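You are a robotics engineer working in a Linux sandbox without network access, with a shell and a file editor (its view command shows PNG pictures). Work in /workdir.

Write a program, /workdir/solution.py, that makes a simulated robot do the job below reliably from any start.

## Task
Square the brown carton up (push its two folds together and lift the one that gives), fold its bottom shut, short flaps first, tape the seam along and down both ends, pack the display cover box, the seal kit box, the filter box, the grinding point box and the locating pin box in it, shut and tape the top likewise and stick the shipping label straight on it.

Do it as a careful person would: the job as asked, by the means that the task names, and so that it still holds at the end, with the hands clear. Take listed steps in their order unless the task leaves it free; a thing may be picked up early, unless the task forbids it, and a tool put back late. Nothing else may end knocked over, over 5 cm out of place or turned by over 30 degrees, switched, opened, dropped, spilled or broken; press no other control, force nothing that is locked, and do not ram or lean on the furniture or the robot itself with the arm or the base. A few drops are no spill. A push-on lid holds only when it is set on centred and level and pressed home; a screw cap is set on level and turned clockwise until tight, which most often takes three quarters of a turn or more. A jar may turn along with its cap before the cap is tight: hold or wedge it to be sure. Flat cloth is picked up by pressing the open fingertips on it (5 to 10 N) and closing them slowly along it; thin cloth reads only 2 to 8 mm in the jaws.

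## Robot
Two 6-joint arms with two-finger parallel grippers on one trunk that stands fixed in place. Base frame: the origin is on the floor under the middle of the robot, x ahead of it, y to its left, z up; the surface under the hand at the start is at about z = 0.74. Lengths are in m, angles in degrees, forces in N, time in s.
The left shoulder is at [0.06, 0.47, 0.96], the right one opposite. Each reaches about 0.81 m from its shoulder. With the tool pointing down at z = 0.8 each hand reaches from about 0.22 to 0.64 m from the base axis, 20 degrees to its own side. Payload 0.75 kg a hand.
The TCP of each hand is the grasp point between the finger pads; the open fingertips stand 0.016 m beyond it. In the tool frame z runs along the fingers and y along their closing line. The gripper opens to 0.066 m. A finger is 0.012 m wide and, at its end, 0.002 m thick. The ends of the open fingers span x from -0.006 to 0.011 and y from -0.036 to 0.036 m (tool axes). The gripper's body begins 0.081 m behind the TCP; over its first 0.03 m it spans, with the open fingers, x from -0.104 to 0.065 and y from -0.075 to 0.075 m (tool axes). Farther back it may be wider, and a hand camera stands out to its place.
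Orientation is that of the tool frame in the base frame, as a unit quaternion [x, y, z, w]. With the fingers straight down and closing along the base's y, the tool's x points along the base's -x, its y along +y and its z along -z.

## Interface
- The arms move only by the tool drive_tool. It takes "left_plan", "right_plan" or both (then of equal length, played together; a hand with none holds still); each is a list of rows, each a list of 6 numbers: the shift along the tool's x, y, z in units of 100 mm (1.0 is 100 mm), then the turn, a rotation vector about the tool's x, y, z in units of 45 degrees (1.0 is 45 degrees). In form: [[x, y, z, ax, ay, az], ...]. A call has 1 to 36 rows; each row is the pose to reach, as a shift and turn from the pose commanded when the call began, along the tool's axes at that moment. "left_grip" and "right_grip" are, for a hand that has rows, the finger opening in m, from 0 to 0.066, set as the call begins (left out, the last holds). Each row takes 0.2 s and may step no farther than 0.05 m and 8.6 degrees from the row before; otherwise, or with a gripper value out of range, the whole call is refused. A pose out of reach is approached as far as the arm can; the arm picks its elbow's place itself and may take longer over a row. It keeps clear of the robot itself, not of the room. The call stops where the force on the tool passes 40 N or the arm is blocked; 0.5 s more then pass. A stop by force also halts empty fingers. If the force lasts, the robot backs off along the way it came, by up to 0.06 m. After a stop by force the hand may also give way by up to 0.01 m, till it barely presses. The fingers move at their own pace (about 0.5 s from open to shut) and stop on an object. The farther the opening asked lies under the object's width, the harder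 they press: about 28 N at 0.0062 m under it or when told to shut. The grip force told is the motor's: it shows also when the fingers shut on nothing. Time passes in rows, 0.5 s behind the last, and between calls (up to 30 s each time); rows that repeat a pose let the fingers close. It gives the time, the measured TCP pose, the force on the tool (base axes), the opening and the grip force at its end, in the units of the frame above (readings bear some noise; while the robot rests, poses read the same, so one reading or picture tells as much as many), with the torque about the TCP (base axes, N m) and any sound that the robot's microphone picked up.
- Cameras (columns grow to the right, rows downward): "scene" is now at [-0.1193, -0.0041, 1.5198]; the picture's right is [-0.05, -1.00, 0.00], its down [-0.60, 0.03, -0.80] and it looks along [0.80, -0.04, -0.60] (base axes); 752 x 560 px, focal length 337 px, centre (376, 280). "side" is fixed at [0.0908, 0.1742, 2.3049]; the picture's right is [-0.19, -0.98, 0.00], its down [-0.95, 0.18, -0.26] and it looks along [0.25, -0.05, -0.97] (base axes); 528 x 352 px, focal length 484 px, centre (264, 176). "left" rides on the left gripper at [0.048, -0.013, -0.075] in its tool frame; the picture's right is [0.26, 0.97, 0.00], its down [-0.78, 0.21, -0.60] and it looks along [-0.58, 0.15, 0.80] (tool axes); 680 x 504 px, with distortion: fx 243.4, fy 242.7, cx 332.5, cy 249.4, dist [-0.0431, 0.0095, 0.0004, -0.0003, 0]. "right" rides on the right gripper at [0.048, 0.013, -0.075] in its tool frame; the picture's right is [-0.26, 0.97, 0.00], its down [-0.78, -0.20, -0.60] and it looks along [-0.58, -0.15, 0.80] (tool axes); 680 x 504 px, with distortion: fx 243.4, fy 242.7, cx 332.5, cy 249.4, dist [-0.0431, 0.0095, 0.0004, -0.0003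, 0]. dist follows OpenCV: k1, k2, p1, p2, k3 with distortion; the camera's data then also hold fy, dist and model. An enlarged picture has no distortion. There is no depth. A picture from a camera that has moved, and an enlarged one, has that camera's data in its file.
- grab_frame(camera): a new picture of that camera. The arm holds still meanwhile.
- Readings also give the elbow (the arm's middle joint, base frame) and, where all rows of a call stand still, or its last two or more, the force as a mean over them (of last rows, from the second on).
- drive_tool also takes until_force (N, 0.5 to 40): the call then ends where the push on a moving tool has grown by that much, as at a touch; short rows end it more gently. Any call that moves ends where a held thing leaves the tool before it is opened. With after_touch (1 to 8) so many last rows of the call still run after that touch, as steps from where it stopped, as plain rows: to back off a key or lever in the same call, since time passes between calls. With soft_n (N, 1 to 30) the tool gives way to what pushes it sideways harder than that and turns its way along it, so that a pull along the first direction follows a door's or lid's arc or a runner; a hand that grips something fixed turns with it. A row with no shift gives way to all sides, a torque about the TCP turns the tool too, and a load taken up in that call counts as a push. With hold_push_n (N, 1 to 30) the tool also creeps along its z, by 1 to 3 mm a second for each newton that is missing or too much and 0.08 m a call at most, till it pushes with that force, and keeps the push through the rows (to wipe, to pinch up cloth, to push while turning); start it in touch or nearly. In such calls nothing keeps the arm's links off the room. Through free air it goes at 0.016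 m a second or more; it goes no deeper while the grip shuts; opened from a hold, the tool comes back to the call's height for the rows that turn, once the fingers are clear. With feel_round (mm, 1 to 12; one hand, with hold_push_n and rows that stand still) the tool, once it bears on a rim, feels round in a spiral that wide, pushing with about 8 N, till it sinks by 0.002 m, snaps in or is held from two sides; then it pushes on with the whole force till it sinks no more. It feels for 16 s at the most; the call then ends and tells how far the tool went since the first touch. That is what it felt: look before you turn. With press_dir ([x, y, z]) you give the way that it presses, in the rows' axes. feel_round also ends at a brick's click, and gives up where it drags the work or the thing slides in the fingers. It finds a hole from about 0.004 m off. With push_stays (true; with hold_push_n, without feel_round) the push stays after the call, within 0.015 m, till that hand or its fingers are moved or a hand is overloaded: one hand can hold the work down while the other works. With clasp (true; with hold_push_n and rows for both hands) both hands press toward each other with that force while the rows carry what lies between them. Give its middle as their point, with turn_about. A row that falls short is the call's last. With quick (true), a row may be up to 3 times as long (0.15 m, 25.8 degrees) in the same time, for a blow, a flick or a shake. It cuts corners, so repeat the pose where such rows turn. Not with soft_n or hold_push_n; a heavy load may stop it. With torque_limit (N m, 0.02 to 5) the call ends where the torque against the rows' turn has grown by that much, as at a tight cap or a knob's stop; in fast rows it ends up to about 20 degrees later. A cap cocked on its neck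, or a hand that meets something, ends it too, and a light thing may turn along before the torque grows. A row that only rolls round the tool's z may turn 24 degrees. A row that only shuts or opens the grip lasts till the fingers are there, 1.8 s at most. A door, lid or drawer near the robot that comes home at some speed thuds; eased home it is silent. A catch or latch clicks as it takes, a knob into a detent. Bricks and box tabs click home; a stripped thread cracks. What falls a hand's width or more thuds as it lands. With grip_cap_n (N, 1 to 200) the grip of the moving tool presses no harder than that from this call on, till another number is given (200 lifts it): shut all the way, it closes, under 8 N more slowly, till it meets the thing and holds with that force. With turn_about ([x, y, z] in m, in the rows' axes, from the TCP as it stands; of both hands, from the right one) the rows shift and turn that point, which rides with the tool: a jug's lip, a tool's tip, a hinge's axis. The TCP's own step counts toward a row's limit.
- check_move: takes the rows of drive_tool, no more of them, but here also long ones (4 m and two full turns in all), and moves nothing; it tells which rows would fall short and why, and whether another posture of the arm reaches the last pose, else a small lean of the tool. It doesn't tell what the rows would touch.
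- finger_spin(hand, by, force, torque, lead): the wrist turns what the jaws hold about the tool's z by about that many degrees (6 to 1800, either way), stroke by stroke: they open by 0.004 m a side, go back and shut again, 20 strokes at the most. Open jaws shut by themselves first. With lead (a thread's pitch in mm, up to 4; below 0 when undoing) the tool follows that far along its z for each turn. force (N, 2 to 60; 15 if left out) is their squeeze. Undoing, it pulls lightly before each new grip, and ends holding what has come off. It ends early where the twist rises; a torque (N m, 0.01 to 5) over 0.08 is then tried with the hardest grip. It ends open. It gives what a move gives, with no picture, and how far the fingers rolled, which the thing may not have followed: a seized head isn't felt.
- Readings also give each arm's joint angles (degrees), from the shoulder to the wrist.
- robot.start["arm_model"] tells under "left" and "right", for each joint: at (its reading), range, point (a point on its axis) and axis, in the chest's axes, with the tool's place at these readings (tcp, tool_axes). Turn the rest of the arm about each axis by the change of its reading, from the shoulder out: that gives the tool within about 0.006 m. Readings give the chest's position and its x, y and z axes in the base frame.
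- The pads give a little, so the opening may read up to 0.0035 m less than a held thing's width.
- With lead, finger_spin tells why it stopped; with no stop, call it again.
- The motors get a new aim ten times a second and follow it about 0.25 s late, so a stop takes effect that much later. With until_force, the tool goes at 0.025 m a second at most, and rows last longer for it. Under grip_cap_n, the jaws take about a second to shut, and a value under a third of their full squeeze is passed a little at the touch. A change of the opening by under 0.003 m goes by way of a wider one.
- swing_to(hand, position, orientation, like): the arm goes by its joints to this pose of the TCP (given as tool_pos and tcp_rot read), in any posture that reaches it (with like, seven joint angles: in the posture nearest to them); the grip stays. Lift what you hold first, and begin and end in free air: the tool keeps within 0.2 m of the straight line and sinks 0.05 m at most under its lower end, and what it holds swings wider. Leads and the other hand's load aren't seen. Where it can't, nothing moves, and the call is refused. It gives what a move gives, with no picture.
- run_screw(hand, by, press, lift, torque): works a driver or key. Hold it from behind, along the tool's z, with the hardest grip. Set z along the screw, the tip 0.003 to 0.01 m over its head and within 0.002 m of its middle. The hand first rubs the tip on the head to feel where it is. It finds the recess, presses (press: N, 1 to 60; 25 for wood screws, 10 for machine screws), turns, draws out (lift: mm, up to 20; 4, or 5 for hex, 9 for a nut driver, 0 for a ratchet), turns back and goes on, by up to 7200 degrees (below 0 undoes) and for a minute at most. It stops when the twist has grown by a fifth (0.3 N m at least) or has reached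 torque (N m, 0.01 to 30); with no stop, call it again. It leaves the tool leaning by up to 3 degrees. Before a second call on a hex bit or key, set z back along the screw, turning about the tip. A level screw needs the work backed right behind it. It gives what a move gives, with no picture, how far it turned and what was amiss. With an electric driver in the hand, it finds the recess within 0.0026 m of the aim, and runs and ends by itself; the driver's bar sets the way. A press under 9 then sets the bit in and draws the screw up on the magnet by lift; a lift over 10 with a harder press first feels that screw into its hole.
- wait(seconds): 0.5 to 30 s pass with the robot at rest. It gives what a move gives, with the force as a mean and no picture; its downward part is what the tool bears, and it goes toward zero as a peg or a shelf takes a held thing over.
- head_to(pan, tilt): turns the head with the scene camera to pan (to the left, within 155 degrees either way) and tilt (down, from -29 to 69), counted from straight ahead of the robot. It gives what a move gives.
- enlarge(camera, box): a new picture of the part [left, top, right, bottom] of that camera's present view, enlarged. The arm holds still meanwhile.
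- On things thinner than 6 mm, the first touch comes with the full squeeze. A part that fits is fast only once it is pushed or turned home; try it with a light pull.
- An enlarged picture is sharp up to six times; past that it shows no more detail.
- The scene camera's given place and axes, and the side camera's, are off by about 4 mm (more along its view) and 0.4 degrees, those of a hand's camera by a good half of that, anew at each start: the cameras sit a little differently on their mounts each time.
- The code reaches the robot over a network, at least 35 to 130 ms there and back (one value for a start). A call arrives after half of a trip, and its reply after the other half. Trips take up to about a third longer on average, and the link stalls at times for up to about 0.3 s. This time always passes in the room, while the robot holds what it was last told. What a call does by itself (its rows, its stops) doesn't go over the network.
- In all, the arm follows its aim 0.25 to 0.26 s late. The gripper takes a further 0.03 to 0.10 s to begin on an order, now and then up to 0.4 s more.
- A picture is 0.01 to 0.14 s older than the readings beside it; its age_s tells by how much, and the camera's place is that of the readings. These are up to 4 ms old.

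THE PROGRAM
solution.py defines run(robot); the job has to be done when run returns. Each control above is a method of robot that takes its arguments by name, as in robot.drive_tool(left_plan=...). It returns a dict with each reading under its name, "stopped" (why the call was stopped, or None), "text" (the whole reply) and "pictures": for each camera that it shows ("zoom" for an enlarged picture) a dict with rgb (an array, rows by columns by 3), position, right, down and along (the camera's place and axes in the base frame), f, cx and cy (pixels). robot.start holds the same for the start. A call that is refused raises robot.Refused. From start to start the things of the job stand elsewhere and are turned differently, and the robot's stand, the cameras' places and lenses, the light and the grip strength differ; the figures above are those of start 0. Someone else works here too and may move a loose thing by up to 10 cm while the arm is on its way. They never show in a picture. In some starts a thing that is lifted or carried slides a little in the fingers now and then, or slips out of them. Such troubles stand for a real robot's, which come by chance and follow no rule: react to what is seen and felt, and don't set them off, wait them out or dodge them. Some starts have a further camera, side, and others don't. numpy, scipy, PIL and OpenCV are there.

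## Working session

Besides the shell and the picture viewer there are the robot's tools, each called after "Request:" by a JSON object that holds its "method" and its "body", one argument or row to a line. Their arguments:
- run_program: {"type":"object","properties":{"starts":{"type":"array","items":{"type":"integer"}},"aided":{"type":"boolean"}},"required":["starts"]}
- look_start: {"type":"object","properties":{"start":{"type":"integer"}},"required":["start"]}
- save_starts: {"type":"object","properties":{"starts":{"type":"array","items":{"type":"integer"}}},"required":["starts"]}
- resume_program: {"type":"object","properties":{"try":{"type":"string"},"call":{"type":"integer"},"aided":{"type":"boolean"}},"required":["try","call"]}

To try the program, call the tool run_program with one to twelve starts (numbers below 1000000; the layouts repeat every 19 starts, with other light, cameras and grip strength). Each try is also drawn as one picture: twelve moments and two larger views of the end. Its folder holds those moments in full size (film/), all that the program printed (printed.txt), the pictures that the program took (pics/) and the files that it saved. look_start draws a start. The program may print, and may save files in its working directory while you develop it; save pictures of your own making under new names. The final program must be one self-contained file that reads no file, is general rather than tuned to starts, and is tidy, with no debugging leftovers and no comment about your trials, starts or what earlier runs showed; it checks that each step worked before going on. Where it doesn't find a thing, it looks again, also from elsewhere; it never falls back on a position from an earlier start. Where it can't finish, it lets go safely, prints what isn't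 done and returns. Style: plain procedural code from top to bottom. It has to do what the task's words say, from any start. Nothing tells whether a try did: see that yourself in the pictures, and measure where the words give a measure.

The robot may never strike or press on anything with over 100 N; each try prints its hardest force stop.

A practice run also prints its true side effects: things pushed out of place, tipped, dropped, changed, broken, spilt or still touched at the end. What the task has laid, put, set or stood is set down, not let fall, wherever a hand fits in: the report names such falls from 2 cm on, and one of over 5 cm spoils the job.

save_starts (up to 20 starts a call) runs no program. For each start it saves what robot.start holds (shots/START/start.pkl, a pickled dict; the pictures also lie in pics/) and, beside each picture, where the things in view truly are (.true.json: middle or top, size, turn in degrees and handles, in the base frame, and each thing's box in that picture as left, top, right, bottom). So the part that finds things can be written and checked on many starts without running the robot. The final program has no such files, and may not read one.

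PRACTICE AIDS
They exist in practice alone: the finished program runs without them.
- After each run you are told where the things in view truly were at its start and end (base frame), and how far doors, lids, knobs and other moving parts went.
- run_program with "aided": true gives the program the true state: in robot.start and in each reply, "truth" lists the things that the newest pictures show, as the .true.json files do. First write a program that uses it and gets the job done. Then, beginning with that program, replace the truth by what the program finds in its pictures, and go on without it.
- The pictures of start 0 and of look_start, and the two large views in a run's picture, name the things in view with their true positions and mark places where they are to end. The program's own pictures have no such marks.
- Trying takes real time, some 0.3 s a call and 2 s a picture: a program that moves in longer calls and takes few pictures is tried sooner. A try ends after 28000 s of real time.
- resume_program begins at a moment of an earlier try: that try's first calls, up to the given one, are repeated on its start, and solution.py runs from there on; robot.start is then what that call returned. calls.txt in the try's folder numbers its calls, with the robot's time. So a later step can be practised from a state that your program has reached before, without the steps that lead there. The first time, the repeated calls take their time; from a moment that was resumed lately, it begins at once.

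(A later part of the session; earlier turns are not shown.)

```bash
cd /workdir; cat src/c_things.py src/d_square.py src/d_turn.py src/e_flaps.py
```

```text
# ---------------------------------------------------------------- the loose things

# name: paint, size, hand, place in the carton (along, across), and whether it lies on the first box
BOXES = {
    "display cover box": ("white", vec(0.110, 0.058, 0.024), "left", (0.0, 0.0), False),
    "seal kit box": ("green", vec(0.050, 0.050, 0.025), "left", (0.068, 0.015), False),
    "filter box": ("yellow", vec(0.060, 0.036, 0.036), "left", (0.0, 0.033), True),
    "grinding point box": ("red", vec(0.055, 0.045, 0.022), "left", (-0.068, 0.015), False),
    "locating pin box": ("blue", vec(0.055, 0.040, 0.028), "right", (0.0, -0.034), True),
}
LABEL, FEEDER_TOP = vec(0.114, 0.076, 0.0005), 0.815


def block_shape(size, floor):
    """Parameters: the middle and the heading."""
    def shape(rows):
        x, y, yaw = rows.T[..., None]
        u, v, w = size[0] / 2 * levels(yaw), size[1] / 2 * levels(yaw + 90), size[2] / 2 * Z + 0 * x
        middle = x * X + y * Y + floor * Z + w
        return outlined([panel(middle + w, u, v)] + [panel(middle + side * out, across, w) for out, across in ((u, v), (v, u))
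                                                     for side in (-1, 1) if size[2] > 0.01])
    return shape


def find_block(paint, size, floor, picture):
    """Place and heading of a block, from a picture of the table and a closer look; or None."""
    found = []
    for _, place, along in blocks_in(picture, paint, size, floor)[:3]:
        near = look_at(place + floor * Z, 0.12)
        for _, spot, along in blocks_in(near, paint, size, floor):
            if np.linalg.norm(spot - place) < 0.04:
                row, merit = fit(near, edge_field(near), block_shape(size, floor), (*spot[:2], heading(along)),
                                 (0.02, 0.02, 14), rows=100, rounds=14)
                note('block', paint, row, round(merit, 2)); sketch(near, block_shape(size, floor), row)
                found.append((merit, vec(*row[:2], 0), level(row[2])))
                break
        if found and found[-1][0] > 0.42:
            break
    best = max(found, key=lambda each: each[0], default=None)
    return best[1:] if best and best[0] > 0.28 else None


def find_box(name, picture=None):
    return find_block(*BOXES[name][:2], TABLE, picture or overview())


def find_label(picture=None):
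    found = find_block("white", LABEL, FEEDER_TOP, picture or overview())
    return found and (found[0], found[1] * np.sign(found[1][0]))


def find_gun(picture=None):
    """The middle of the lying gun's handle and the way to its roller, or None."""
    picture = picture or overview()
    reds = [on_plane(picture, pixels, GUN_HEIGHT + 0.02) for pixels in blobs(ndimage.binary_opening(painted(picture, "red")), 30)]
    reds = [(points.mean(axis=0) * (1, 1, 0), sorted(cv2.minAreaRect(np.float32(points[:, :2]))[1])) for points in reds]
    for hub in (middle for middle, sides in reds if 0.055 < sides[0] and sides[1] < 0.095 and on_table(middle)):
        for handle in (middle for middle, sides in reds if sides[1] > 0.09 and 0.08 < np.linalg.norm(middle - hub) < 0.17):
            yaw = heading(hub - handle) - heading(ROLL)
            lying = gun_at(picture, hub - rot(Z, yaw) @ ROLL + GUN_HEIGHT * Z, rot(Z, yaw), ROLL)
            found = match(lying, (hub + handle) / 2 + TABLE * Z, 0.17, np.zeros(6), (0.015, 0.015, 0, 0, 0, 12), 0.2, carton=False)
            if found is not None:
                return hub + found[:3] - rot(Z, yaw + found[5]) @ ROLL, level(yaw + found[5])
    return None


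def survey():
    picture = overview()
    state["things"] = {name: find_box(name, picture) or search(name, lambda: find_box(name)) for name in BOXES}
    state["things"]["label"] = find_label(picture) or search("label", find_label)
    state["things"]["gun"] = state["gun's place"] = find_gun(picture) or search("tape gun", find_gun)


def block(centre, along, length, width, top):
    """Something that stands on the table, for the hand to keep clear of."""
    return centre[:2], np.array([along[:2], np.cross(Z, along)[:2]]), vec(length, width) / 2, top


def obstacles(but=None):
    blocks = []
    for name, (place, along) in state["things"].items():
        if name == "label" and but != name:
            blocks.append(block(place + 0.02 * along, along, 0.15, 0.12, FEEDER_TOP))
        elif name == "gun":
            blocks += [block(place + rot(Z, heading(along)) @ vec(0.155, 0.012, 0), along, 0.17, 0.125, TABLE + 0.06),
                       block(place, along, 0.13, 0.024, TABLE + 0.047)]
        elif name != but:
            blocks.append(block(place, along, *BOXES[name][1] + TABLE * Z))
    return blocks


def hull(width):
    """Points on the hand in the tool frame, with the fingers that far apart."""
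    points = []
    for back in np.linspace(0, 0.09, 7):
        for x in (-min(0.006 + 0.36 * back, 0.026), min(0.011 + 0.46 * back, 0.034)):
            points += [(x, side * (width / 2 + min(0.003 + 0.3 * back, 0.022)), back) for side in (-1, 1)]
    points += [(x, y, back) for x in (-0.028, 0.028) for y in np.linspace(-0.075, 0.075, 7) for back in (0.097, 0.125)]
    points += [(x, y, back) for y in (-0.024, 0.024)
               for x, back in ((-0.065, 0.105), (-0.085, 0.1), (-0.104, 0.113), (-0.1, 0.15), (0.05, 0.08), (0.065, 0.09),
                               (0.06, 0.12), (0.04, 0.16), (0.04, 0.22), (-0.04, 0.22))]
    return np.array(points) * vec(1, 1, -1) + TIP[2] * Z


def clearance(target, points, blocks):
    points = target[0] + points @ target[1].T
    least = points[:, 2].min() - TABLE + 0.02
    for centre, axes, half, top in blocks:
        out = np.column_stack([abs((points[:, :2] - centre) @ axes.T) - half, points[:, 2] - top])
        least = min(least, (np.linalg.norm(np.maximum(out, 0), axis=1) + np.minimum(out.max(axis=1), 0)).min())
    return least


def feasible(hand, target):
    q = inverse(hand, target)
    return wrist_reach(hand, target) < REACH and (q > JOINT_LOW + 8).all() and (q < JOINT_HIGH - 8).all() and q[4] > 12


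# ---------------------------------------------------------------- squaring up

FORK = 0.03                             # the right hand's opening round the fold that gives
HINGE_HEIGHT = 0.0087                   # of that fold in the flat carton


def at_folds(middle, along, erected, stance, force=0.0, gap=0.0, rise=0.0):
    """The left fingertips at the fold that stays down and the right hand's outer one at the fold that rises."""
    away, wall = np.cross(Z, along), cos(erected) * along + sin(erected) * Z
    aside, leans = stance
    middle = middle + aside * away + TABLE * Z
    low = middle - (LENGTH / 2 + gap) * along + np.interp(erected, (17, 36, 60), (0.001, 0.004, 0.006)) * Z
    corner = middle + (LENGTH / 2 - CARD) * along + (CARD + rise) * Z + (0.15 + gap) * wall
    push = force * (unit(low - corner) if erected < 85 else -wall)
    left, right = (rot(along, lean * np.interp(erected, (45, 82), (1, 0))) @ rot(away, np.interp(erected, (20, 82), tilts)) @ frame(-Z, -along)
                   for lean, tilts in zip(leans, ((-29, -35), (20, 30))))
    return {"left": tip_at(low, left, -push - np.interp(erected, (17, 26), (2, 0)) * Z * (force > 0)),
            "right": tip_at(corner + FORK / 2 * right[:, 1], right, push)}


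def choose_stance(middle, along):
    """Where along the folds to push and how to lean each hand, so that both keep clear of other things."""
    def cost(hand, aside, lean):
        target = at_folds(middle, along, 2, (aside, (lean, lean)), gap=0.012)[hand]
        room = clearance(target, hull(FORK * (hand == "right")), blocks)
        return (abs(lean) / 10 + 50 * abs(aside) + 1000 * max(0.02 - room, 0) + max(28 - inverse(hand, target)[4], 0) / 2
                + 200 * max(wrist_reach(hand, target) - REACH, 0))

    blocks, stances = obstacles(), []
    for aside in (0, -0.015, 0.015, -0.03, 0.03):
        best = [min((cost(hand, aside, lean), lean) for lean in range(-30, 31, 5)) for hand in HANDS]
        stances.append((best[0][0] + best[1][0], (aside, (best[0][1], best[1][1]))))
    note('stance', min(stances))
    return min(stances)[1]


def crack_open(middle, along, stance, rise):
    """Push the flat carton's folds together and lift the right one. It gives only if pushed right at its hinges.

    Returns by how much the fingertips came together."""
    def span():
        return np.linalg.norm(fingertip("left") - fingertip("right"))

    apart = at_folds(middle, along, 2, stance, gap=0.011)
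    come_down(raised(apart, 0.012), 0.1, right_grip=FORK)
    move(left=shifted(apart["left"], -0.002 * Z), right=shifted(apart["right"], -(HINGE_HEIGHT + 0.002) * Z), step=0.004)
    rise += fingertip("right")[2] - (tip_of(apart["right"])[2] - HINGE_HEIGHT) - 0.0017; rep('table'); note('rise', rise)
    move(left=shifted(measured("left"), 0.002 * Z), right=at_folds(middle, along, 2, stance, gap=0.007, rise=rise)["right"], step=0.006)
    settle(*HANDS, tolerance=0.0005); rep('hinge')
    middle = middle + 0.007 * along
    move(left=[shifted(wanted("left"), 0.018 * along), shifted(wanted("left"), 0.022 * along, 4 * along)], step=0.005); rep('touch')
    move_both([at_folds(middle, along, 2, stance, 8, rise=rise)], step=0.005)
    flat = span(); rep('pinch')
    for angle, force in ((12, 8), (14, 13), (17, 18), (26, 16), (36, 12)):
        move_both([at_folds(middle, along, angle, stance, force)], step=0.012); note(angle, round(1000 * (flat - span())))
        if flat - span() > 0.03:
            break
    closed = flat - span()
    if not 0.01 < closed < 0.03:
        move_both([at_folds(middle, along, 6, stance, 5 * (closed < 0.03)), raised(apart, 0.006), raised(apart, 0.1)], step=0.015)
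    return closed


def erect(middle, along, stance):
    """Raise the right fold further and bend the carton past square, so that it springs back to square."""
    end = work_place(-0.005)

    def at(angle, force):
        share = np.interp(angle, (36, 82), (0, 1))
        return at_folds(middle + share * (end - middle), unit(along + share ** 2 * (-Y - along)), angle, stance, force)

    move_both([at(angle, force) for angle, force in ((45, 8), (55, 7), (65, 6), (75, 6), (82, 6))], step=0.015); rep(82)
    move(right=at(85, 6)["right"], step=0.015)
    move(left=[shifted(wanted("left"), vec(0, 0.02, 0.03)), shifted(wanted("left"), vec(0, 0.1, 0.2))])
    move(right=[at(angle, 6)["right"] for angle in (95, 105, 115, 125, 133)], step=0.015); see(133)
    wait(12)
    move(right=[at(angle, force)["right"] for angle, force in ((120, 4), (105, 3), (88, 2))], step=0.02); see(88)
    shift("right", 0.08 * (Z - Y))
    return end - 0.03 * Y


def square_up():
    rise = 0.0
    for _ in range(6):
        middle, along = search("carton", find_flat_carton)
        stance = choose_stance(middle, along)
        closed = crack_open(middle, along, stance, rise)
        if 0.01 < closed < 0.03:
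            break
        rise += 0.0013 if closed < 0.03 else -0.002
        park()
    else:
        raise Trouble("the carton does not open")
    end = erect(middle + 0.007 * along, along, stance)
    middle, along, erected = search("carton", lambda: find_lying_carton(end, -Y)); cart()
    if abs(erected - 90) > 12:
        raise Trouble("the carton does not stay square")
    state["carton"] = middle, along


# ---------------------------------------------------------------- turning the carton between both hands

CLAMP_OPENING, CLAMP_FORCE = 0.03, 10


def clamp(centre, across, half, line, lift, force=0.0, gap=0.0):
    """Both hands' open fingertips on opposite walls, set in a row along line, wrists raised by lift."""
    poses = {}
    for hand in HANDS:
        inward = -SIDE[hand] * across
        axes = frame(inward, SIDE[hand] * line)
        axes = axes @ rot(Y, lift)
        lead = max(edge * axes[:, 0] @ inward for edge in (-0.004, 0.004))
        poses[hand] = tip_at(centre - inward * (half + lead + gap), axes, force * inward)
    return poses


def take_between(hold):
    """Come down on both sides and close in; hold gives the poses for a force and a gap."""
    apart = hold(0, 0.025)
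    for hand in HANDS:
        swing(hand, shifted(apart[hand], 0.1 * Z))
    move_both([apart], left_grip=CLAMP_OPENING, right_grip=CLAMP_OPENING)
    settle(*HANDS)
    return move_both([hold(0, 0), hold(CLAMP_FORCE, 0)], step=0.008)


def release_between(hold):
    move_both([hold(0, 0), hold(0, 0.03)], step=0.01)
    move_both([{hand: shifted(wanted(hand), 0.14 * Z + 0.04 * SIDE[hand] * Y) for hand in HANDS}])


def work_place(y):
    """Where the carton is taped: as near as the table's edge allows."""
    return vec(np.clip(table_edge(y) + 0.105, 0.38, 0.44), y, 0)


def stand_bottom_up():
    """From lying on a long wall to standing on its open top flaps."""
    def hold(place, along, angle, force, gap=0.0):
        return clamp(place, -along, LENGTH / 2, rot(-along, angle) @ np.cross(Z, along), 30 * cos(angle), force, gap)

    (middle, along), goal, off_middle = state["carton"], work_place(0), 0.005
    start = middle + (TABLE + WIDTH / 2) * Z - off_middle * np.cross(Z, along)
    end = goal + (TABLE + LONG_FLAP + HEIGHT / 2 + off_middle) * Z
    take_between(lambda force, gap: hold(start, along, 0, force, gap)); see('clamped')
    move_both([hold(start + 0.04 * Z, along, 0, CLAMP_FORCE)]
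              + [hold(end + 0.05 * Z, -Y, angle, CLAMP_FORCE) for angle in range(0, 91, 10)], step=0.02); see('turned')
    move_both([hold(end - 0.003 * Z, -Y, 90, CLAMP_FORCE)], step=0.008)
    release_between(lambda force, gap: hold(end - 0.003 * Z, -Y, 90, force, gap))
    state["bottom up"] = True
    find_carton((0, 0, 0, 0), goal, -Y); cart()


def turn_by_flap(goal, goal_along):
    """Slide the carton round by its upright right flap."""
    centre, along = state["carton"]
    across = np.cross(Z, along)
    start = tip_at(centre - (WIDTH - CARD) / 2 * across + (top_height() + 0.035) * Z, rot(across, 15) @ frame(-Z, across))
    swing("right", shifted(start, 0.08 * Z))
    move(right=start, right_grip=0.045)
    settle("right")
    grip("right", 0)
    turn = wrap(heading(goal_along) - heading(along))
    move(right=[turned(start, centre, rot(Z, share * turn), share * (goal - centre)) for share in np.linspace(0, 1, 9)[1:]], step=0.02, turn=5)
    settle("right"); rep('yawed', 'right')
    grip("right", 0.045)
    shift("right", 0.08 * Z)
    state["carton"] = goal, goal_along


def turn_over(goal, goal_along):
    """From standing on its open top flaps to standing on its taped bottom."""
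    def hold(place, along, angle, force, gap=0.0):
        across = np.cross(Z, along)
        return clamp(place, across, WIDTH / 2, rot(across, 20 - angle) @ -along, -30 * cos(angle), force, gap)

    (centre, along), off_middle = state["carton"], 0.018
    start, end = centre + (TABLE + LONG_FLAP + HEIGHT / 2 - off_middle) * Z, goal + (TABLE + HEIGHT / 2 + off_middle) * Z
    air = (centre + goal) / 2 + (TABLE + 0.19) * Z
    take_between(lambda force, gap: hold(start, along, 0, force, gap)); see('clamped')
    move_both([hold(start + 0.04 * Z, along, 0, CLAMP_FORCE)]
              + [hold(air, level(-5), angle, CLAMP_FORCE) for angle in range(0, 181, 10)]
              + [hold(end + 0.03 * Z, goal_along, 180, CLAMP_FORCE)], step=0.02); see('over')
    move_both([hold(end - 0.003 * Z, goal_along, 180, CLAMP_FORCE)], step=0.006)
    release_between(lambda force, gap: hold(end - 0.003 * Z, goal_along, 180, force, gap))
    state["bottom up"] = False
    find_carton((0, 0, 0, 0), goal, goal_along); cart()


# ---------------------------------------------------------------- flaps
# A flap's angle is 0 upright, 90 shut, and below 0 opened outward.

FLAP_FORCE = 2.8                        # what a crease resists with, at the fingertips


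def flap_point(hinge, out, angle, radius, clearance):
    """A point at radius along a flap, by clearance off its outer face."""
    return hinge + radius * (cos(angle) * Z - sin(angle) * out) + clearance * (cos(angle) * out + sin(angle) * Z)


def leaning(out, tilt, line):
    """Fingers down, closing along line, with the wrist tilted toward out."""
    return rot(np.cross(Z, out), tilt) @ frame(-Z, line)


def on_flaps(middle, out, half, angle, radius, clearance, tilts, force=0.0, swerve=(0, 0)):
    """Both hands' shut fingertips at two opposite flaps; out points to the left hand's, middle lies between the hinges."""
    poses = {}
    for hand, tilt, turn in zip(HANDS, np.broadcast_to(tilts, 2), swerve):
        outward = SIDE[hand] * out
        hinge = middle + outward * (half - CARD / 2)
        way = rot(Z, turn) @ outward
        axes = leaning(way, tilt, easy_line(hand, hinge, way))
        push = -force * (cos(angle) * outward + sin(angle) * Z)
        poses[hand] = within_reach(hand, tip_at(flap_point(hinge, outward, angle, radius, clearance), axes, push))
    return poses


def raised(poses, by):
    return {hand: within_reach(hand, shifted(target, by * Z)) for hand, target in poses.items()}


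def come_down(poses, height, left_grip=0.0, right_grip=0.0):
    for hand in HANDS:
        swing(hand, raised(poses, height)[hand])
    move_both([poses], left_grip=left_grip, right_grip=right_grip)
    settle(*HANDS)


def fold_short_flaps(centre, along, top, tilts):
    """Bend both far in, so that they spring back to about level."""
    middle = centre + (top - 1.5 * CARD) * Z

    def at(angle, clearance=0.004, force=FLAP_FORCE):
        tilt = [np.interp(angle, [0, 60, 155], [start, start - 5, 8]) for start in tilts]
        return on_flaps(middle + np.interp(angle, [0, 60, 100], [0.004, 0.006, 0.002]) * Z, -along, LENGTH / 2, angle,
                        np.interp(angle, [60, 90, 155], [0.05, 0.047, 0.044]), clearance, tilt, force)

    come_down(at(0, 0.035, 0), 0.07)
    move_both([at(0, force=0), at(20), at(40)], step=0.012)
    settle(*HANDS)
    move_both([at(60), at(80)], step=0.012)
    settle(*HANDS)
    move_both([at(angle) for angle in (100, 115, 130, 145, 158)], step=0.012); see('155')
    wait(15)
    move_both([at(angle, force=0) for angle in (130, 100, 70)] + [raised(at(70, force=0), 0.1)])


def spread_long_flaps(centre, along):
    middle = centre + (TABLE + HEIGHT - CARD / 2) * Z

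    def at(angle, clearance=-0.006):
        return on_flaps(middle, np.cross(Z, along), WIDTH / 2, angle, 0.055, clearance, np.interp(angle, [-60, 0], [15, 32]))

    come_down(at(0, -0.035), 0.08)
    move_both([at(angle) for angle in range(0, -121, -15)], step=0.015)
    wait(3)
    move_both([at(angle) for angle in (-90, -60, -40)] + [raised(at(-40), 0.1)])


def fold_long_flaps(centre, along, top, start):
    """Shut both from the angle start, and leave the left hand pressing on both."""
    across = np.cross(Z, along)
    middle = centre + (top - CARD / 2) * Z

    def at(angle, radius=0.05, force=FLAP_FORCE):
        return on_flaps(middle + np.interp(angle, [-60, 0, 90], [0, 0.006, 0]) * Z, across, WIDTH / 2, angle, radius, 0.0055, 45,
                        force, (10, 40))

    come_down(at(start - 35, 0.09 if start else 0.06, 0), 0.09)
    move_both([at(angle) for angle in np.linspace(start, 90, 2 + int(90 - start) // 15)] + [at(90, force=7)], step=0.015); see('90')
    axes, point = aim(heading(along) - 35, 63), centre + top * Z - 0.075 * along
    move(left=shifted(at(90)["left"], 0.014 * Z), right=at(90, force=14)["right"], step=0.008)
    move(left=tip_at(point + 0.025 * across + 0.018 * Z, axes), step=0.015)
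    move(left=[tip_at(point + 0.016 * Z, axes), tip_at(point + 0.003 * Z, axes, -14 * Z)], left_grip=0.066, step=0.008)
    move(right=[shifted(at(90)["right"], 0.03 * Z), shifted(at(90)["right"], 0.1 * Z - 0.1 * Y)])
```

```bash
cd /workdir; cat src/g_pack.py src/h_label.py src/z_run.py src/dbg.py
```

```text
# ---------------------------------------------------------------- packing

FLOOR = TABLE + 2 * CARD + 0.001
TRAVEL = TABLE + HEIGHT + SHORT_FLAP + 0.05
GRIP_DEPTH = 0.013                      # fingertips under a box's top


def open_carton_blocks(centre, along):
    across = np.cross(Z, along)
    blocks = []
    for side in (-1, 1):
        blocks += [block(centre + side * along * (LENGTH / 2 - CARD + 0.05), along, 0.1, WIDTH, TABLE + HEIGHT + SHORT_FLAP),
                   block(centre + side * across * (WIDTH / 2 - CARD + 0.04), along, LENGTH, 0.08, TABLE + HEIGHT),
                   block(centre + side * across * (WIDTH / 2 + 0.055), along, LENGTH, 0.04, TABLE + HEIGHT + 0.02)]
    return blocks


def grasps(name, place, along, blocks):
    """Ways to take a box that lies at place: cost, pitch, gripped width, pose and wrist twist."""
    _, (length, width, height), hand = BOXES[name][:3]
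    found = []
    for line, size in ((np.cross(Z, along), width), (along, length)):
        if size > max(width, 0.055):
            continue
        points = hull(min(size + 0.02, 0.066))
        for side in (-1, 1):
            for pitch in range(-50, 51, 5):
                axes = frame(-Z, side * line) @ rot(Y, pitch)
                target = tip_at(place + (TABLE + height - GRIP_DEPTH) * Z + 0.008 * axes[:, 2] * vec(1, 1, 0), axes)
                if feasible(hand, target) and feasible(hand, shifted(target, 0.06 * Z)):
                    room = clearance(target, points, blocks)
                    cost = abs(pitch) * 0.15 + (size - width) * 1000 + 2500 * max(0.012 - room, 0)
                    found.append((cost, pitch, size, target, inverse(hand, target)[5]))
    return found


def placings(name, centre, along, blocks):
    """Ways to hold a box over its place in the carton: cost, pitch, roll, pose and wrist twist."""
    _, (length, width, height), hand, (ahead, aside), stacked = BOXES[name]
    across = np.cross(Z, along)
    rest = centre + ahead * along + aside * across + (FLOOR + stacked * 0.024) * Z
    points, found = hull(width + 0.008), []
    for line in (along, -along) + ((across, -across) if length < 0.1 else ()):
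        for pitch in range(-40, 41, 5):
            for roll in range(-20, 21, 5):
                axes = frame(-Z, line) @ rot(X, roll) @ rot(Y, pitch)
                target = tip_at(rest + (height - GRIP_DEPTH + width / 2 * abs(sin(roll))) * Z, axes)
                if wrist_reach(hand, target) < REACH:
                    room = clearance(target, points, blocks)
                    if room > -0.005 and feasible(hand, target):
                        found.append((2500 * max(0.012 - room, 0), pitch, roll, target, inverse(hand, target)[5]))
    return found


def plan_transfer(name, place, lying, others, centre, along, inside):
    """The best pair of a grasp and a hold over the box's place in the carton."""
    takes, puts = grasps(name, place, lying, others), placings(name, centre, along, inside)
    pairs = [(take[0] + put[0] + 0.05 * (put[2] ** 2 + (take[1] - put[1]) ** 2) + 0.02 * abs(take[4] - put[4]), take, put)
             for take in takes for put in puts]
    return min(pairs, key=lambda pair: pair[0], default=None)


def over(hand, target, height):
    return within_reach(hand, shifted(target, (height - target[0][2]) * Z))


def draw_nearer(name, blocks):
    """Slide a box that is hard to grasp to a freer place, with the shut fingertips pressing on its top."""
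    (place, _), (_, size, hand) = state["things"][name], BOXES[name][:3]
    top, outline = place + (TABLE + size[2]) * Z, np.linalg.norm(size[:2]) / 2 * levels(np.arange(0, 360, 45)[:, None])

    def room(point):
        return clearance(pose(point + (TABLE + 0.02) * Z, np.eye(3)), outline, blocks)

    def merit(way):
        far = np.linalg.norm((place + way - mirror(hand) @ SHOULDER)[:2])
        return min(room(place + way), 0.04) + 3 * min(room(place + way / 2), 0.005) - 0.7 * max(abs(far - 0.42) - 0.11, 0)

    def finger(point, line, push=NO_PUSH):
        return within_reach(hand, tip_at(point, frame(-Z, level(line)), push))

    way = max((length * level(turn) for length in (0.06, 0.09, 0.12, 0.15) for turn in range(0, 360, 10)), key=merit)
    line = max(range(0, 180, 15), key=lambda turn: min(clearance(finger(top + share * way, turn), hull(0), blocks) for share in (0, 0.5, 1)))
    line = heading(easy_line(hand, place, level(line))); note('draw', name, way, line)
    start = top + 0.005 * unit(way)
    swing(hand, finger(start + 0.12 * Z, line))
    move(**{hand: finger(start + 0.01 * Z, line), hand + "_grip": 0})
    settle(hand)
    move(**{hand: [finger(start + share * way, line, -5 * Z) for share in (0, 0, 0.5, 1)]}, step=0.012); rep('drawn', hand)
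    move(**{hand: [finger(start + way + up * Z, line) for up in (0.01, 0.12)]})


def box_under_hand(name):
    """The place and heading of a box as the camera of the hand above it shows them, or None."""
    paint, size, hand = BOXES[name][:3]
    picture = hand_view(hand, (0.2, 0, 0.8, 0.6))
    place, along = state["things"][name]
    found, merit = fit(picture, edge_field(picture, arm_pixels(picture)), block_shape(size, TABLE), (*place[:2], heading(along)),
                       (0.018, 0.018, 12), blurs=(12, 6, 2.5), rows=100, rounds=14)
    note('under hand', found - (*place[:2], heading(along)), round(merit, 2)); sketch(picture, block_shape(size, TABLE), found)
    return (vec(*found[:2], 0), level(found[2])) if merit > 0.25 else None


def take_box(name, inside):
    """Grip a box and raise it. Returns its gripped width and the hand's pose for setting it down; None if it is not held."""
    hand = BOXES[name][2]
    (place, along), others = state["things"][name], obstacles(but=name) + inside
    plan = plan_transfer(name, place, along, others, *state["carton"], inside)
    if plan is None or plan[1][0] > 15:
        draw_nearer(name, others)
        return None
    cost, (_, pitch, size, take, _), (_, put_pitch, roll, put, _) = plan; note(name, 'cost %.0f' % cost, pitch, put_pitch, roll, size)
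    swing(hand, over(hand, take, TABLE + 0.15))
    move(**{hand: within_reach(hand, shifted(take, 0.07 * Z)), hand + "_grip": min(size + 0.022, 0.066)})
    seen = box_under_hand(name)
    if seen is None:
        return None
    take = turned(take, place, rot(Z, heading(seen[1]) - heading(along)), seen[0] - place)
    move(**{hand: shifted(take, 0.03 * Z)})
    settle(hand)
    move(**{hand: take}, step=0.012)
    grip(hand, 0); rep('grip', hand)
    move(**{hand: [shifted(take, 0.04 * Z), over(hand, take, TRAVEL)]}); rep('up', hand)
    return (size, put) if abs(opening(hand) - size) < 0.006 else None


def set_box_down(name, size, put):
    """Carry the held box into the carton. Returns whether it was still held when it got there."""
    _, _, hand, (ahead, _), _ = BOXES[name]
    middle = shifted(put, -0.01 * np.sign(ahead) * state["carton"][1])
    lift = 0.032 if ahead else 0.01
    swing(hand, over(hand, middle, TRAVEL + 0.01))
    if abs(opening(hand) - size) > 0.006:
        return False
    move(**{hand: [over(hand, middle, TABLE + HEIGHT), shifted(middle, lift * Z), shifted(put, lift * Z)]}, step=0.02)
    settle(hand)
    move(**{hand: shifted(put, -0.002 * Z)}, step=0.008); rep('put', hand)
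    grip(hand, min(size + 0.008, 0.066))
    move(**{hand: [shifted(put, 0.03 * Z), shifted(middle, 0.045 * Z), over(hand, middle, TRAVEL)]}, step=0.025)
    return True


def pack_boxes():
    centre, along = state["carton"]
    across, inside = np.cross(Z, along), open_carton_blocks(centre, along)
    for name, (_, (length, width, height), hand, (ahead, aside), stacked) in BOXES.items():
        for _ in range(6):
            state["things"][name] = search(name, lambda: find_box(name))
            held = take_box(name, inside)
            packed = held and set_box_down(name, *held)
            park(hand)
            if packed:
                break
        else:
            raise Trouble(f"the {name} cannot be packed")
        del state["things"][name]; glook2(); mark(name)
        inside.append(block(centre + ahead * along + aside * across, across, length, width, FLOOR + height + stacked * 0.024))


# ---------------------------------------------------------------- the label

LABEL_PITCH, LABEL_BITE = 24, 0.012
LABEL_ASIDE = 0.034                     # of its middle from the seam
WRIST_UP = vec(0, 0, 0, 30, 0, 0)       # the posture with the hand bent up from the forearm


def at_label(middle, along):
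    """The left fingertips, one above the other, at the near end of a label that lies at middle."""
    return tip_at(middle - (LABEL[0] / 2 - LABEL_BITE) * along, aim(heading(along), LABEL_PITCH, -90))


def take_label(bite):
    """Pinch the end that stands out from the feeder and peel the label off."""
    place, along = search("label", find_label)
    hold = at_label(place + bite * along + (FEEDER_TOP + 0.003) * Z, along)
    swing("left", shifted(hold, 0.06 * (Z - along)), WRIST_UP)
    move(left=shifted(hold, -0.035 * along), left_grip=0.028)
    settle("left")
    move(left=hold, step=0.012)
    grip("left", 0); lk('shut', hold)
    move(left=[shifted(hold, up * Z - back * along) for up, back in ((0.015, 0), (0.04, 0.005), (0.08, 0.02), (0.13, 0.05))], step=0.015)


def holds_label():
    ahead = fingertip("left") + 0.025 * measured("left")[1][:, 2]
    white = painted(look_at(ahead, 0.04), "white").mean(); note('white', white)
    return white > 0.08


def pressing(point, along, force=0.0):
    """The right hand's fingertips on either side of a point."""
    return within_reach("right", tip_at(point, rot(along, 15) @ frame(-Z, easy_line("right", point, along)), -force * Z))


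def lay_label(middle, along):
    """Lower the hanging label, hold its far part down with the right hand and slip the left fingers out from under it."""
    end, far = at_label(middle + 0.011 * Z, along), middle + 0.03 * along
    move(left=[shifted(end, up * Z + ahead * along) for up, ahead in ((0.047, 0.013), (0.03, 0.005), (0.01, 0), (0, 0))], step=0.01)
    swing("right", pressing(far + 0.1 * Z - 0.05 * np.cross(Z, along), along))
    move(right=pressing(far + 0.012 * Z, along), right_grip=0.03)
    move(right=[pressing(far + 0.002 * Z, along), pressing(far, along, 6)], step=0.006); lk2('held')
    grip("left", 0.008)
    move(left=shifted(end, -0.03 * along), step=0.008)
    shift("left", 0.07 * Z)
    park("left")


def press_label(middle, along):
    path = []
    for ahead in (0.03, 0.01, -0.01, -0.03):
        for aside in (0, -0.025, 0.025):
            point = middle + ahead * along + aside * np.cross(Z, along)
            path += [pressing(point + 0.012 * Z, along)] + [pressing(point, along, force) for force in (3, 7, 7, 0)] + [pressing(point + 0.012 * Z, along)]
    move(right=pressing(fingertip("right") + 0.012 * Z, along), right_grip=0.036)
    move(right=path + [pressing(middle + 0.1 * Z, along)], step=0.015)


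def stick_label():
    centre, along = state["carton"]
    middle = centre + LABEL_ASIDE * np.cross(Z, along) + (top_height() + 0.001) * Z
    for bite in (0, 0.004, -0.003, 0.007):
        take_label(bite)
        swing("left", at_label(middle + 0.1 * Z + 0.015 * along, along), joint_angles("left"))
        settle("left")
        if holds_label():
            break
        park("left")
    else:
        raise Trouble("the label cannot be taken")
    lay_label(middle, along); lk2('laid')
    press_label(middle, along)
    park(); lk2('pressed')
    place, lying = search("label", lambda: find_block("white", LABEL, top_height(), overview()))
    note('LABEL', place - middle, heading(lying) - heading(along))
    if np.linalg.norm((place - middle)[:2]) > 0.03 or abs(wrap(heading(lying) - heading(along), 180)) > 6:
        raise Trouble("the label is not straight in its place")


# ---------------------------------------------------------------- the job

def shut_short_flaps(tilts, long_flaps):
    for _ in range(3):
        fold_short_flaps(*state["carton"], top_height(), tilts)
        park()
        if min(find_carton((85, 85, long_flaps, long_flaps))[:2]) > 68:
            return
    raise Trouble("the short flaps do not stay down")


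def shut_bottom():
    stand_bottom_up(); mark('stood')
    shut_short_flaps((45, 45), 0); mark('short')
    turn_by_flap(work_place(-0.03), level(WORK_HEADING))
    find_carton((85, 85, 0, 0))
    fold_long_flaps(*state["carton"], top_height(), 0)


def pack():
    turn_over(work_place(0.01), level(WORK_HEADING)); mark('over')
    spread_long_flaps(*state["carton"])
    park()
    if max(find_carton((0, 0, SPREAD, SPREAD))[2:]) > SPREAD + 20:
        raise Trouble("the long flaps do not stay open")
    mark('spread')
    pack_boxes()


def shut_top():
    find_carton((0, 0, SPREAD, SPREAD))
    shut_short_flaps((35, 15), SPREAD); mark('short')
    fold_long_flaps(*state["carton"], top_height(), SPREAD)


def let_go():
    """Lay the gun down if it is held, and take the hands out of the way."""
    if state["right"]["load"] and holds_gun():
        shift("right", 0.08 * Z)
        put_gun_back()
    for hand in HANDS:
        state[hand].update(contact=TIP, load=None)
        forget_command(hand)
        move(**{hand: over(hand, wanted(hand), 1.0)})
    park()


STEPS = (("finding the things", get_ready), ("squaring up", square_up), ("shutting the bottom", shut_bottom),
         ("taping the bottom", tape_seam), ("packing", pack), ("shutting the top", shut_top),
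         ("taping the top", tape_seam), ("labelling", stick_label))


def run(robot):
    begin(robot)
    for done, (name, step) in enumerate(STEPS):
        try:
            step(); mark(name); cart()
        except (Trouble, robot.Refused) as trouble:
            print(f"Stopped: {trouble}. Not done: {', '.join(name for name, _ in STEPS[done:])}.")
            try:
                let_go()
            except (Trouble, robot.Refused):
                print("The hands could not be taken away.")
            return

# ================================================================ DEV
import builtins, pickle, base64, json
np.set_printoptions(precision=4, suppress=True, linewidth=200)
A=vec
def print(*a):
    with open('log.txt','a') as f: builtins.print(*a,file=f)
RESUMES=[]
DEV={'n':0,'truth':None}
def _dump():
    st={k:v for k,v in state.items() if k not in('robot',)}
    st['readings']={k:v for k,v in state['readings'].items() if k not in('truth','text','arm_model')}
    st['readings']={k:v for k,v in st['readings'].items() if 'times' not in k}
    with open('states.txt','a') as f: f.write('RESUME=(%d,%r)\n'%(DEV['n'],base64.b64encode(pickle.dumps(st)).decode()))
_call=call
def call(name,**kw):
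    _dump(); r=_call(name,**kw); DEV['n']+=1
    if r.get('truth') is not None and r.get('pictures'): DEV['truth']=r['truth']
    if r.get('stopped'): print('STOP',DEV['n'],name,r['stopped'])
    if 'out of reach' in r['text'] or 'stopped in row' in r['text']: print('  SHORT',DEV['n'],[l for l in r['text'].split('\n') if 'out of reach' in l or 'stopped in row' in l])
    h=[l for l in r['text'].split('\n') if l.startswith('heard')]
    if h and 'rip' not in h[0]: print('  ',DEV['n'],h[0])
    return r
_begin=begin
def begin(robot):
    _begin(robot); DEV['truth']=robot.start.get('truth')
    if RESUMES:
        ss=[(n,pickle.loads(base64.b64decode(b))) for n,b in RESUMES]
        DEV['n'],st=min(ss,key=lambda s:sum(np.linalg.norm(np.subtract(s[1]['readings'][k],robot.start[k])) for k in('left_tool_pos','right_tool_pos','time')))
        if 'cmd' in st:
            state['readings']={**st['last'],**state['readings']}
            for h in HANDS: state[h]['command']=pose(*st['cmd'][h])
            state['view']=st.get('view')
        else: state.update(st)
        state['picture size']={'left':(680,504),'right':(680,504),'scene':(752,560)}
def mark(name): _dump(); print('MARK',name,DEV['n'],'t',state['readings']['time'])
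def thing(n):
    for t in DEV['truth'] or []:
        if t['name']==n: return t
def dproject(pic,P):
    d=np.asarray(P,float)-pic['position']
    return np.stack([pic['cx']+pic['f']*(d@pic['right'])/(d@pic['along']),pic['cy']+pic['f']*(d@pic['down'])/(d@pic['along'])],-1)
def dzoom(P,rad):
    return look_at(np.asarray(P),rad)
    pic=state['view']; c=dproject(pic,P); h=pic['f']*rad/((np.asarray(P)-pic['position'])@pic['along'])
    H,W=560,752
    box=[max(0,c[0]-h*W/H),max(0,c[1]-h),min(W,c[0]+h*W/H),min(H,c[1]+h)]
    return call('enlarge',camera='scene',box=[int(round(v)) for v in box])['pictures']['zoom']
def cart(tag=''):
    o={}
    for t in DEV['truth'] or []:
        n=t['name']
        if n=='brown carton': o['C']=(t['centre'],t['yaw'],t['tilt'])
        elif n.startswith('brown carton') and 'now' in t: o[''.join(w[0] for w in n.split()[2:]).replace('f','F',1) if n.split()[2]=='front' else ''.join(w[0] for w in n.split()[2:])]=t['now']
    print(tag,' '.join('%s=%s'%kv for kv in sorted(o.items())))
def rep(tag='',hands=HANDS):
    for h in ([hands] if isinstance(hands,str) else hands):
        p,R,_=measured(h); c,C,_=wanted(h)
        print(tag,h[0],'tip',fingertip(h).round(3),'err',((p-c)*1000).round(),'rot',np.degrees(Rotation.from_matrix(R@C.T).as_rotvec()).round(1),'F',felt(h).round(),'w',opening(h),'q',joint_angles(h).round(0))
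def see(t="",C=(0.42,0.0,0.87),r=0.2): rep(t); dzoom(A(*C),r); cart()
def tbox():
    t=thing('brown carton inside'); return A(*t['top'][:2],0.0),-level(t['yaw'])

def gun_true(tag=''):
    g=thing('red tape gun'); p,R,_=measured('right')
    if g is None: print(tag,'no gun'); return
    if 'handles' not in g: print(tag,g); return
    h=A(*g['handles'][0]); d=A(*g['centre'])-h; v=-R[:,1]
    for i in range(3):
        u=unit(d-0.017*v); v=unit(v-u*(u@v))
    G=np.column_stack([u,v,np.cross(u,v)])
    print(tag,'roller',(h+G@ROLLER).round(3),'u',u.round(2),'yaw',g['yaw'],'tilt',g['tilt'],'gam',np.degrees(np.arctan2(-R[:,2]@G[:,2],R[:,2]@u)).round(1),'g',(G.T@(p-h)).round(3),'pry',np.degrees(np.arcsin(-u@R[:,1])).round(1),'w',opening('right'))
    return h,G
def gunframe(t,al):
    u=-(cos(al)*t+sin(al)*Z); w=np.cross(Z,t); return np.column_stack([u,np.cross(w,u),w])
def gun_set(r,G):
    state['gun']=(r,G); state['right'].update(contact=r,load=(4.5,r+G@(A(0.12,0.005,0)-ROLLER)))
def gun_cal(tag='cal'):
    h,G=gun_true(tag); p,R,_=measured('right'); gun_set(R.T@(h+G@ROLLER-p),R.T@G)
def gun_tool(Pr,t,al,push=NO_PUSH):
    r,G=state['gun']; R=gunframe(t,al)@G.T; return pose(Pr-R@r,R,push)
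def tcarton():
    f=thing('brown carton'); l=level(f['yaw']); w=np.cross(Z,l); c=A(*f['centre'])
    o=[A(*t['centre']) for t in DEV['truth'] if t['name'].startswith('brown carton') and 'centre' in t]
    w=w*np.sign(w@(np.mean(o,0)-c)); b=thing('brown carton back wall')
    c=(c+A(*b['centre']))/2 if b else c+0.077*w
    return c*[1,1,0],(l if l[0]<0 else -l)
def glook(tag,C,t,P=None,r=0.19):
    dzoom(roller_place()*0.7+0.3*C+0.04*Z,r); o=gun_true(tag); w=np.cross(Z,t)
    if o: d=o[0]+o[1]@ROLLER-C; print('   s %.3f lat %.3f z %.3f'%(d@t,d@w,d[2]),'al %.0f'%np.degrees(np.arctan2(-o[1][2,0],-o[1][:,0]@t)),'F',felt('right'),'err',((measured('right')[0]-wanted('right')[0])*1000).round())
def roller_read():
    p,R,_=measured('right'); return p+R@state['gun'][0]

def note(*a): print(*a)
SK={'n':0}
def sketch(pic,shape,p):
    im=pic['rgb'].copy(); e,q=shape(np.array([p],float)); P=spread_along(e[0],16); v=in_sight(pic['position'],P,q[0])
    for u in project(pic,P[v]): cv2.circle(im,(int(u[0]-0.5),int(u[1]-0.5)),1,(0,255,255),-1)
    cv2.putText(im,str(DEV['n']),(5,30),0,1,(255,255,255),2); cv2.imwrite('s%04d.jpg'%DEV['n'],im[:,:,::-1])
def true_gun():
    "handle and axes from the truth: u from centre-handle, w from the tilt"
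    g=thing('red tape gun')
    if not g or 'handles' not in g: return None
    h=A(*g['handles'][0]); d=A(*g['centre'])-h; G0=measured('right')[1]@state['gun'][0]
    def res(r):
        G=Rotation.from_rotvec(r,degrees=True).as_matrix()@G0
        return np.r_[(G@A(0.093,0.017,0)-d)/0.0007,(np.degrees(np.arccos(np.clip(G[2,2],-1,1)))-g['tilt'])/0.4,wrap(heading(G[:,0])-g['yaw'])*np.hypot(*G[:2,0])/0.4,r/30]
    r=optimize.least_squares(res,np.zeros(3)).x
    return h,Rotation.from_rotvec(r,degrees=True).as_matrix()@G0
def gstate(tag,top,run):
    def desc(P,G):
        w=np.cross(Z,run); d=P-top
        return '%.0f %.0f %.0f r%.0f y%.0f n%.0f'%(1000*d@run,1000*d@w,1000*d[2],np.degrees(np.arctan2(-G[2,0],-G[:,0]@run)),np.degrees(np.arcsin(G[:,2]@run)),np.degrees(np.arcsin(G[2,2])))
    t=true_gun(); R=measured('right')[1]; G=state['gun'][0]
    print('G',tag,desc(roller_place(),R@G),'|',t and desc(t[0]+t[1]@ROLLER,t[1]),'| tw%.0f dr%.0f'%(np.degrees(np.arctan2(G[0,1],-G[1,1])),np.degrees(np.arctan2(G[2,0],-G[2,2]))))

def glk():
    C,al=state['carton']; top=C+top_height()*Z; pic=look_at(roller_place()+0.03*Z,0.17); cv2.imwrite('s%04d.jpg'%DEV['n'],pic['rgb'][:,:,::-1]); gstate('*',top,-al)

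def glook2():
    C,al=state['carton']; pic=look_at(C+0.82*Z,0.17); cv2.imwrite('s%04d.jpg'%DEV['n'],pic['rgb'][:,:,::-1]); cart('     ')
    t=thing('brown carton inside')
    for n in BOXES:
        b=thing(n)
        if b and t:
            d=A(*b['centre'])-A(*t['top']); a=level(t['yaw']); a=a*np.sign(a[0])
            if np.hypot(*d[:2])<0.14: print('     ',n,'%.0f %.0f z%.0f'%(1000*d@a,1000*d@np.cross(Z,a),1000*(b['centre'][2]-TABLE)),'yaw',wrap(b['yaw']-t['yaw'],90),'tilt',b.get('tilt'))

def lk(tag,hold,hand='left',r=0.12):
    pic=look_at(tip_of(hold)+0.03*hold[1][:,2]+0.02*Z,r); cv2.imwrite('s%04d.jpg'%DEV['n'],pic['rgb'][:,:,::-1]); rep(tag,hand)
    t=thing('shipping label'); print('    L',t and {k:v for k,v in t.items() if k not in('name','box','size')})
    pic=call('grab_frame',camera=hand)['pictures'][hand]; cv2.imwrite('s%04d.jpg'%DEV['n'],pic['rgb'][:,:,::-1])
def lk2(tag):
    C,al=state['carton']; pic=look_at(C+0.85*Z+0.03*np.cross(Z,al),0.13); cv2.imwrite('s%04d.jpg'%DEV['n'],pic['rgb'][:,:,::-1]); rep(tag)
    t=thing('shipping label')
    if t: d=A(*t['centre'])-C; print('    L %.0f %.0f'%(1000*d@al,1000*d@np.cross(Z,al)),{k:v for k,v in t.items() if k not in('name','box','size')})
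```

```bash
cd /workdir; ls runs | tail -12; tail -25 runs/080_start19/log.txt | cut -c1-260; tail -12 runs/080_start19/calls.txt | cut -c1-300; cat dev/t1.py
```

```text
079_start21
079_start22
079_start27
079_start31
080_start19
080_start20
080_start22
080_start23
080_start24
080_start25
080_start27
080_start31
   446 heard: snap
  at 126 -34 -> 115 -32 snap
  at 160 -34 -> 162 -33 
  at 170 50 -> 170 51 
gun [ 0.0005 -0.     -0.0012  0.2326 -0.0832 -1.2037] 0.28
G h 167 1 52 r59 y-2 n-2 | 187 7 50 r64 y-2 n0 | tw2 dr33
match [  0.3917   0.0142 -23.0098   1.0118  89.9815  89.9325  89.7009  89.7588] 0.286
tape shows [1.05 1.05 1.06 1.07 1.09 1.09 1.11 1.14 1.16 1.16 1.19 1.2  1.21]
TAPED True
MARK taped 452 t 604.3
gun down r tip [ 0.564 -0.326  0.746] err [ 1. -1. -2.] rot [-0.3 -0.1 -0.2] F [ 0. -1.  3.] w 0.0218 q [  16.   48.   73.   -0.   59. -167.]
match [-0.0038  0.0018  0.      0.      0.      5.1538] 0.462
(array([ 0.5132, -0.3277,  0.    ]), array([0.9976, 0.0686, 0.    ])) (array([ 0.5236, -0.3283,  0.    ]), array([0.9954, 0.0962, 0.    ]))
match [  0.3914   0.0141 -22.9233   1.2442  90.2593  89.9033  88.5339  89.3792] 0.284
MARK taping the top 462 t 624.0
 C=([0.357, -0.057, 0.792], 157.0, 90)
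block white [  0.6797   0.4195 -10.7282] 0.58
shut l tip [0.637 0.427 0.825] err [ 1. -1.  7.] rot [-0.9 -1.2  0.1] F [-9.  2.  7.] w 0.0 q [  0.  37. 112. -17. -37. 100.]
    L {'centre': [0.676, 0.412, 0.823], 'yaw': -102.0, 'tilt': 1, 'foot_top_z': [0.815, 0.83]}
REFUSED it found no way there; nothing moved [  68.   16.  117. -101.   41. -143.] [0.3651 0.0672 0.9505]
REFUSED it found no way there; nothing moved [-17.  -8. 107.  -0.  81. -17.] [0.36 0.56 1.02]
Stopped: the left arm finds no way. Not done: labelling.
REFUSED it found no way there; nothing moved [-17.  -8. 107.  -0.  81. -17.] [0.36 0.56 1.02]
REFUSED it found no way there; nothing moved [-17.  -8. 107.  -0.  81. -17.] [0.36 0.56 1.02]
The hands could not be taken away.
462 625.0 s enlarge
463 625.5 s grab_frame
464 625.6 s enlarge
465 628.8 s swing_to
466 629.7 s drive_tool
467 630.9 s drive_tool
468 631.9 s drive_tool
469 631.9 s enlarge
470 632.0 s grab_frame
471 634.6 s drive_tool
472 635.7 s drive_tool
473 636.5 s drive_tool
import sys,time,glob; sys.path.insert(0,'/workdir/dev')
from util import load
exec(''.join(open(f).read() for f in sorted(glob.glob('/workdir/src/[a-z]_*.py'))))
np.set_printoptions(precision=4,suppress=True,linewidth=200)
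from PIL import Image
def draw(pic,shape,p,col=(0,255,255),im=None):
    im=pic['rgb'].copy() if im is None else im
    e,q=shape(np.array([p],float)); P=spread_along(e[0],20); v=in_sight(pic['position'],P,q[0])
    for u in project(pic,P[v]): cv2.circle(im,(int(u[0]-0.5),int(u[1]-0.5)),0,col,-1)
    return im
def mont(ims,cols=3,s=0.8,out='/tmp/a.png'):
    ims=[cv2.resize(i,None,fx=s,fy=s,interpolation=cv2.INTER_AREA) for i in ims]; h=max(i.shape[0] for i in ims); w=max(i.shape[1] for i in ims)
    M=np.zeros((h*(-(-len(ims)//cols)),w*cols,3),np.uint8)
    for k,i in enumerate(ims): M[k//cols*h:k//cols*h+i.shape[0],k%cols*w:k%cols*w+i.shape[1]]=i
    Image.fromarray(M).save(out)
def L(run,n): return load(glob.glob('/workdir/runs/%03d_*/pics/%03d_*.png'%(run,n))[0])
import json
def truth(path):
    return {x['name']:x for x in json.load(open(path))['things']}
def shot(i):
    T={}
    for c in ('side','left','right','scene'):
        for f in glob.glob(f'/workdir/shots/{i}/pics/000_{c}.true.json'): T.update(truth(f))
    return load(f'/workdir/shots/{i}/pics/000_scene.png'),T
import pickle
def data(d):
    out={}
    with open(d+'/data.pkl','rb') as f:
        while True:
            try: tag,pic,rd,tr=pickle.load(f)
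            except EOFError: return out
            out[tag]=(pic,rd,{t['name']:t for t in tr or []})
def crop_look(pic,point,radius):
    "offline stand-in for look_at: enlarge part of a saved picture"
    size=vec(752,560); half=min(pic['f']*radius/((point-pic['position'])@pic['along']),280)*size/size[1]; mid=np.clip(project(pic,point),half,size-half); k=280/half[1]; o=mid-half
    M=np.array([[k,0,-(o[0]-0.5)*k-0.5],[0,k,-(o[1]-0.5)*k-0.5]])
    return dict(pic,rgb=cv2.warpAffine(pic['rgb'],M,(752,560),flags=cv2.INTER_CUBIC),f=pic['f']*k,cx=(pic['cx']-o[0])*k,cy=(pic['cy']-o[1])*k)
SKS=[]
def note(*a): pass
def sketch(pic,shape,p): SKS.append(draw(pic,shape,p))
import base64
def states(run):
    d=glob.glob('/workdir/runs/%s*'%run)[0]; S={}
    for l in open(d+'/states.txt'):
        n,b=eval(l[7:]); S[n]=b
    ns=[int(f[-8:-4]) for f in sorted(glob.glob(d+'/s0*.jpg'))]; Zs=sorted(glob.glob(d+'/pics/*_zoom.png'))[-len(ns):]
    return {n:(pickle.loads(base64.b64decode(S[n-1])),z) for n,z in zip(ns,Zs)}
def gstate(*a): pass
```

```bash
cd /workdir; tail -16 runs/080_start24/log.txt | cut -c1-260; grep -h -A3 "LABEL" runs/07*/log.txt | cut -c1-200 | tail -30; grep -h -B1 "^shut l" runs/0[67]*/log.txt | cut -c1-200 | tail -20
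```

```text
MARK taped 481 t 665.8
gun down r tip [ 0.493 -0.302  0.747] err [ 0. -2. -1.] rot [-0.4 -0.  -0.4] F [-0. -0.  2.] w 0.0218 q [  22.   38.   92.   -1.   49. -151.]
match [-0.0033  0.0013  0.      0.      0.      2.528 ] 0.46
(array([ 0.4433, -0.2945,  0.    ]), array([ 0.9925, -0.1223,  0.    ])) (array([ 0.4558, -0.2933,  0.    ]), array([ 0.9878, -0.156 ,  0.    ]))
match [  0.3836   0.0179 -23.7366  -0.8305  90.8059  90.3564  85.8075  87.6031] 0.273
MARK taping the top 491 t 685.6
 C=([0.346, -0.053, 0.792], 157.0, 90)
block white [  0.6898   0.2908 -27.0482] 0.63
shut l tip [0.652 0.311 0.824] err [ 2. -0.  6.] rot [-0.2 -1.1 -0.1] F [-9.  2.  7.] w 0.0 q [  9.  41. 102. -32. -33. 110.]
    L {'centre': [0.684, 0.289, 0.822], 'yaw': -117.0, 'tilt': 0, 'foot_top_z': [0.815, 0.83]}
REFUSED it found no way there; nothing moved [  68.   14.  119. -104.   41. -141.] [0.3588 0.0717 0.9505]
REFUSED it found no way there; nothing moved [-17.  -8. 107.  -0.  81. -17.] [0.36 0.56 1.02]
Stopped: the left arm finds no way. Not done: labelling.
REFUSED it found no way there; nothing moved [-17.  -8. 107.  -0.  81. -17.] [0.36 0.56 1.02]
REFUSED it found no way there; nothing moved [-17.  -8. 107.  -0.  81. -17.] [0.36 0.56 1.02]
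The hands could not be taken away.
LABEL [ 0.0002  0.0058 -0.844 ] 180.56421705946414
--
LABEL [ 0.0024 -0.0011 -0.844 ] -2.0860275839426947
MARK labelling 488 t 698.1
 C=([0.355, -0.053, 0.792], 158.0, 90)
    L {'centre': [0.673, 0.417, 0.815], 'yaw': -80.0, 'tilt': 0, 'foot_top_z': [0.814, 0.816]}
shut l tip [0.628 0.412 0.821] err [3. 1. 6.] rot [ 0.3 -1.5  0. ] F [-10.   1.  11.] w 0.0 q [ 14.  37. 112.  35. -41.  71.]
--
block white [ 0.6675  0.4198 10.5871] 0.7
shut l tip [0.626 0.411 0.823] err [ 3. -0.  5.] rot [ 0.2 -1.1  0. ] F [-12.   1.  11.] w 0.0 q [ 14.  37. 112.  36. -40.  71.]
--
block white [ 0.6674  0.4197 10.5853] 0.7
shut l tip [0.626 0.411 0.823] err [ 3. -0.  4.] rot [ 0.2 -0.9  0. ] F [-10.   1.   9.] w 0.0 q [ 14.  37. 112.  36. -40.  71.]
--
block white [  0.6019   0.3677 180.0303] 0.68
shut l tip [0.559 0.369 0.824] err [2. 1. 6.] rot [-0.3 -1.3  0.2] F [-10.   2.   9.] w 0.0 q [ 18.  31. 127.  23. -47.  81.]
```

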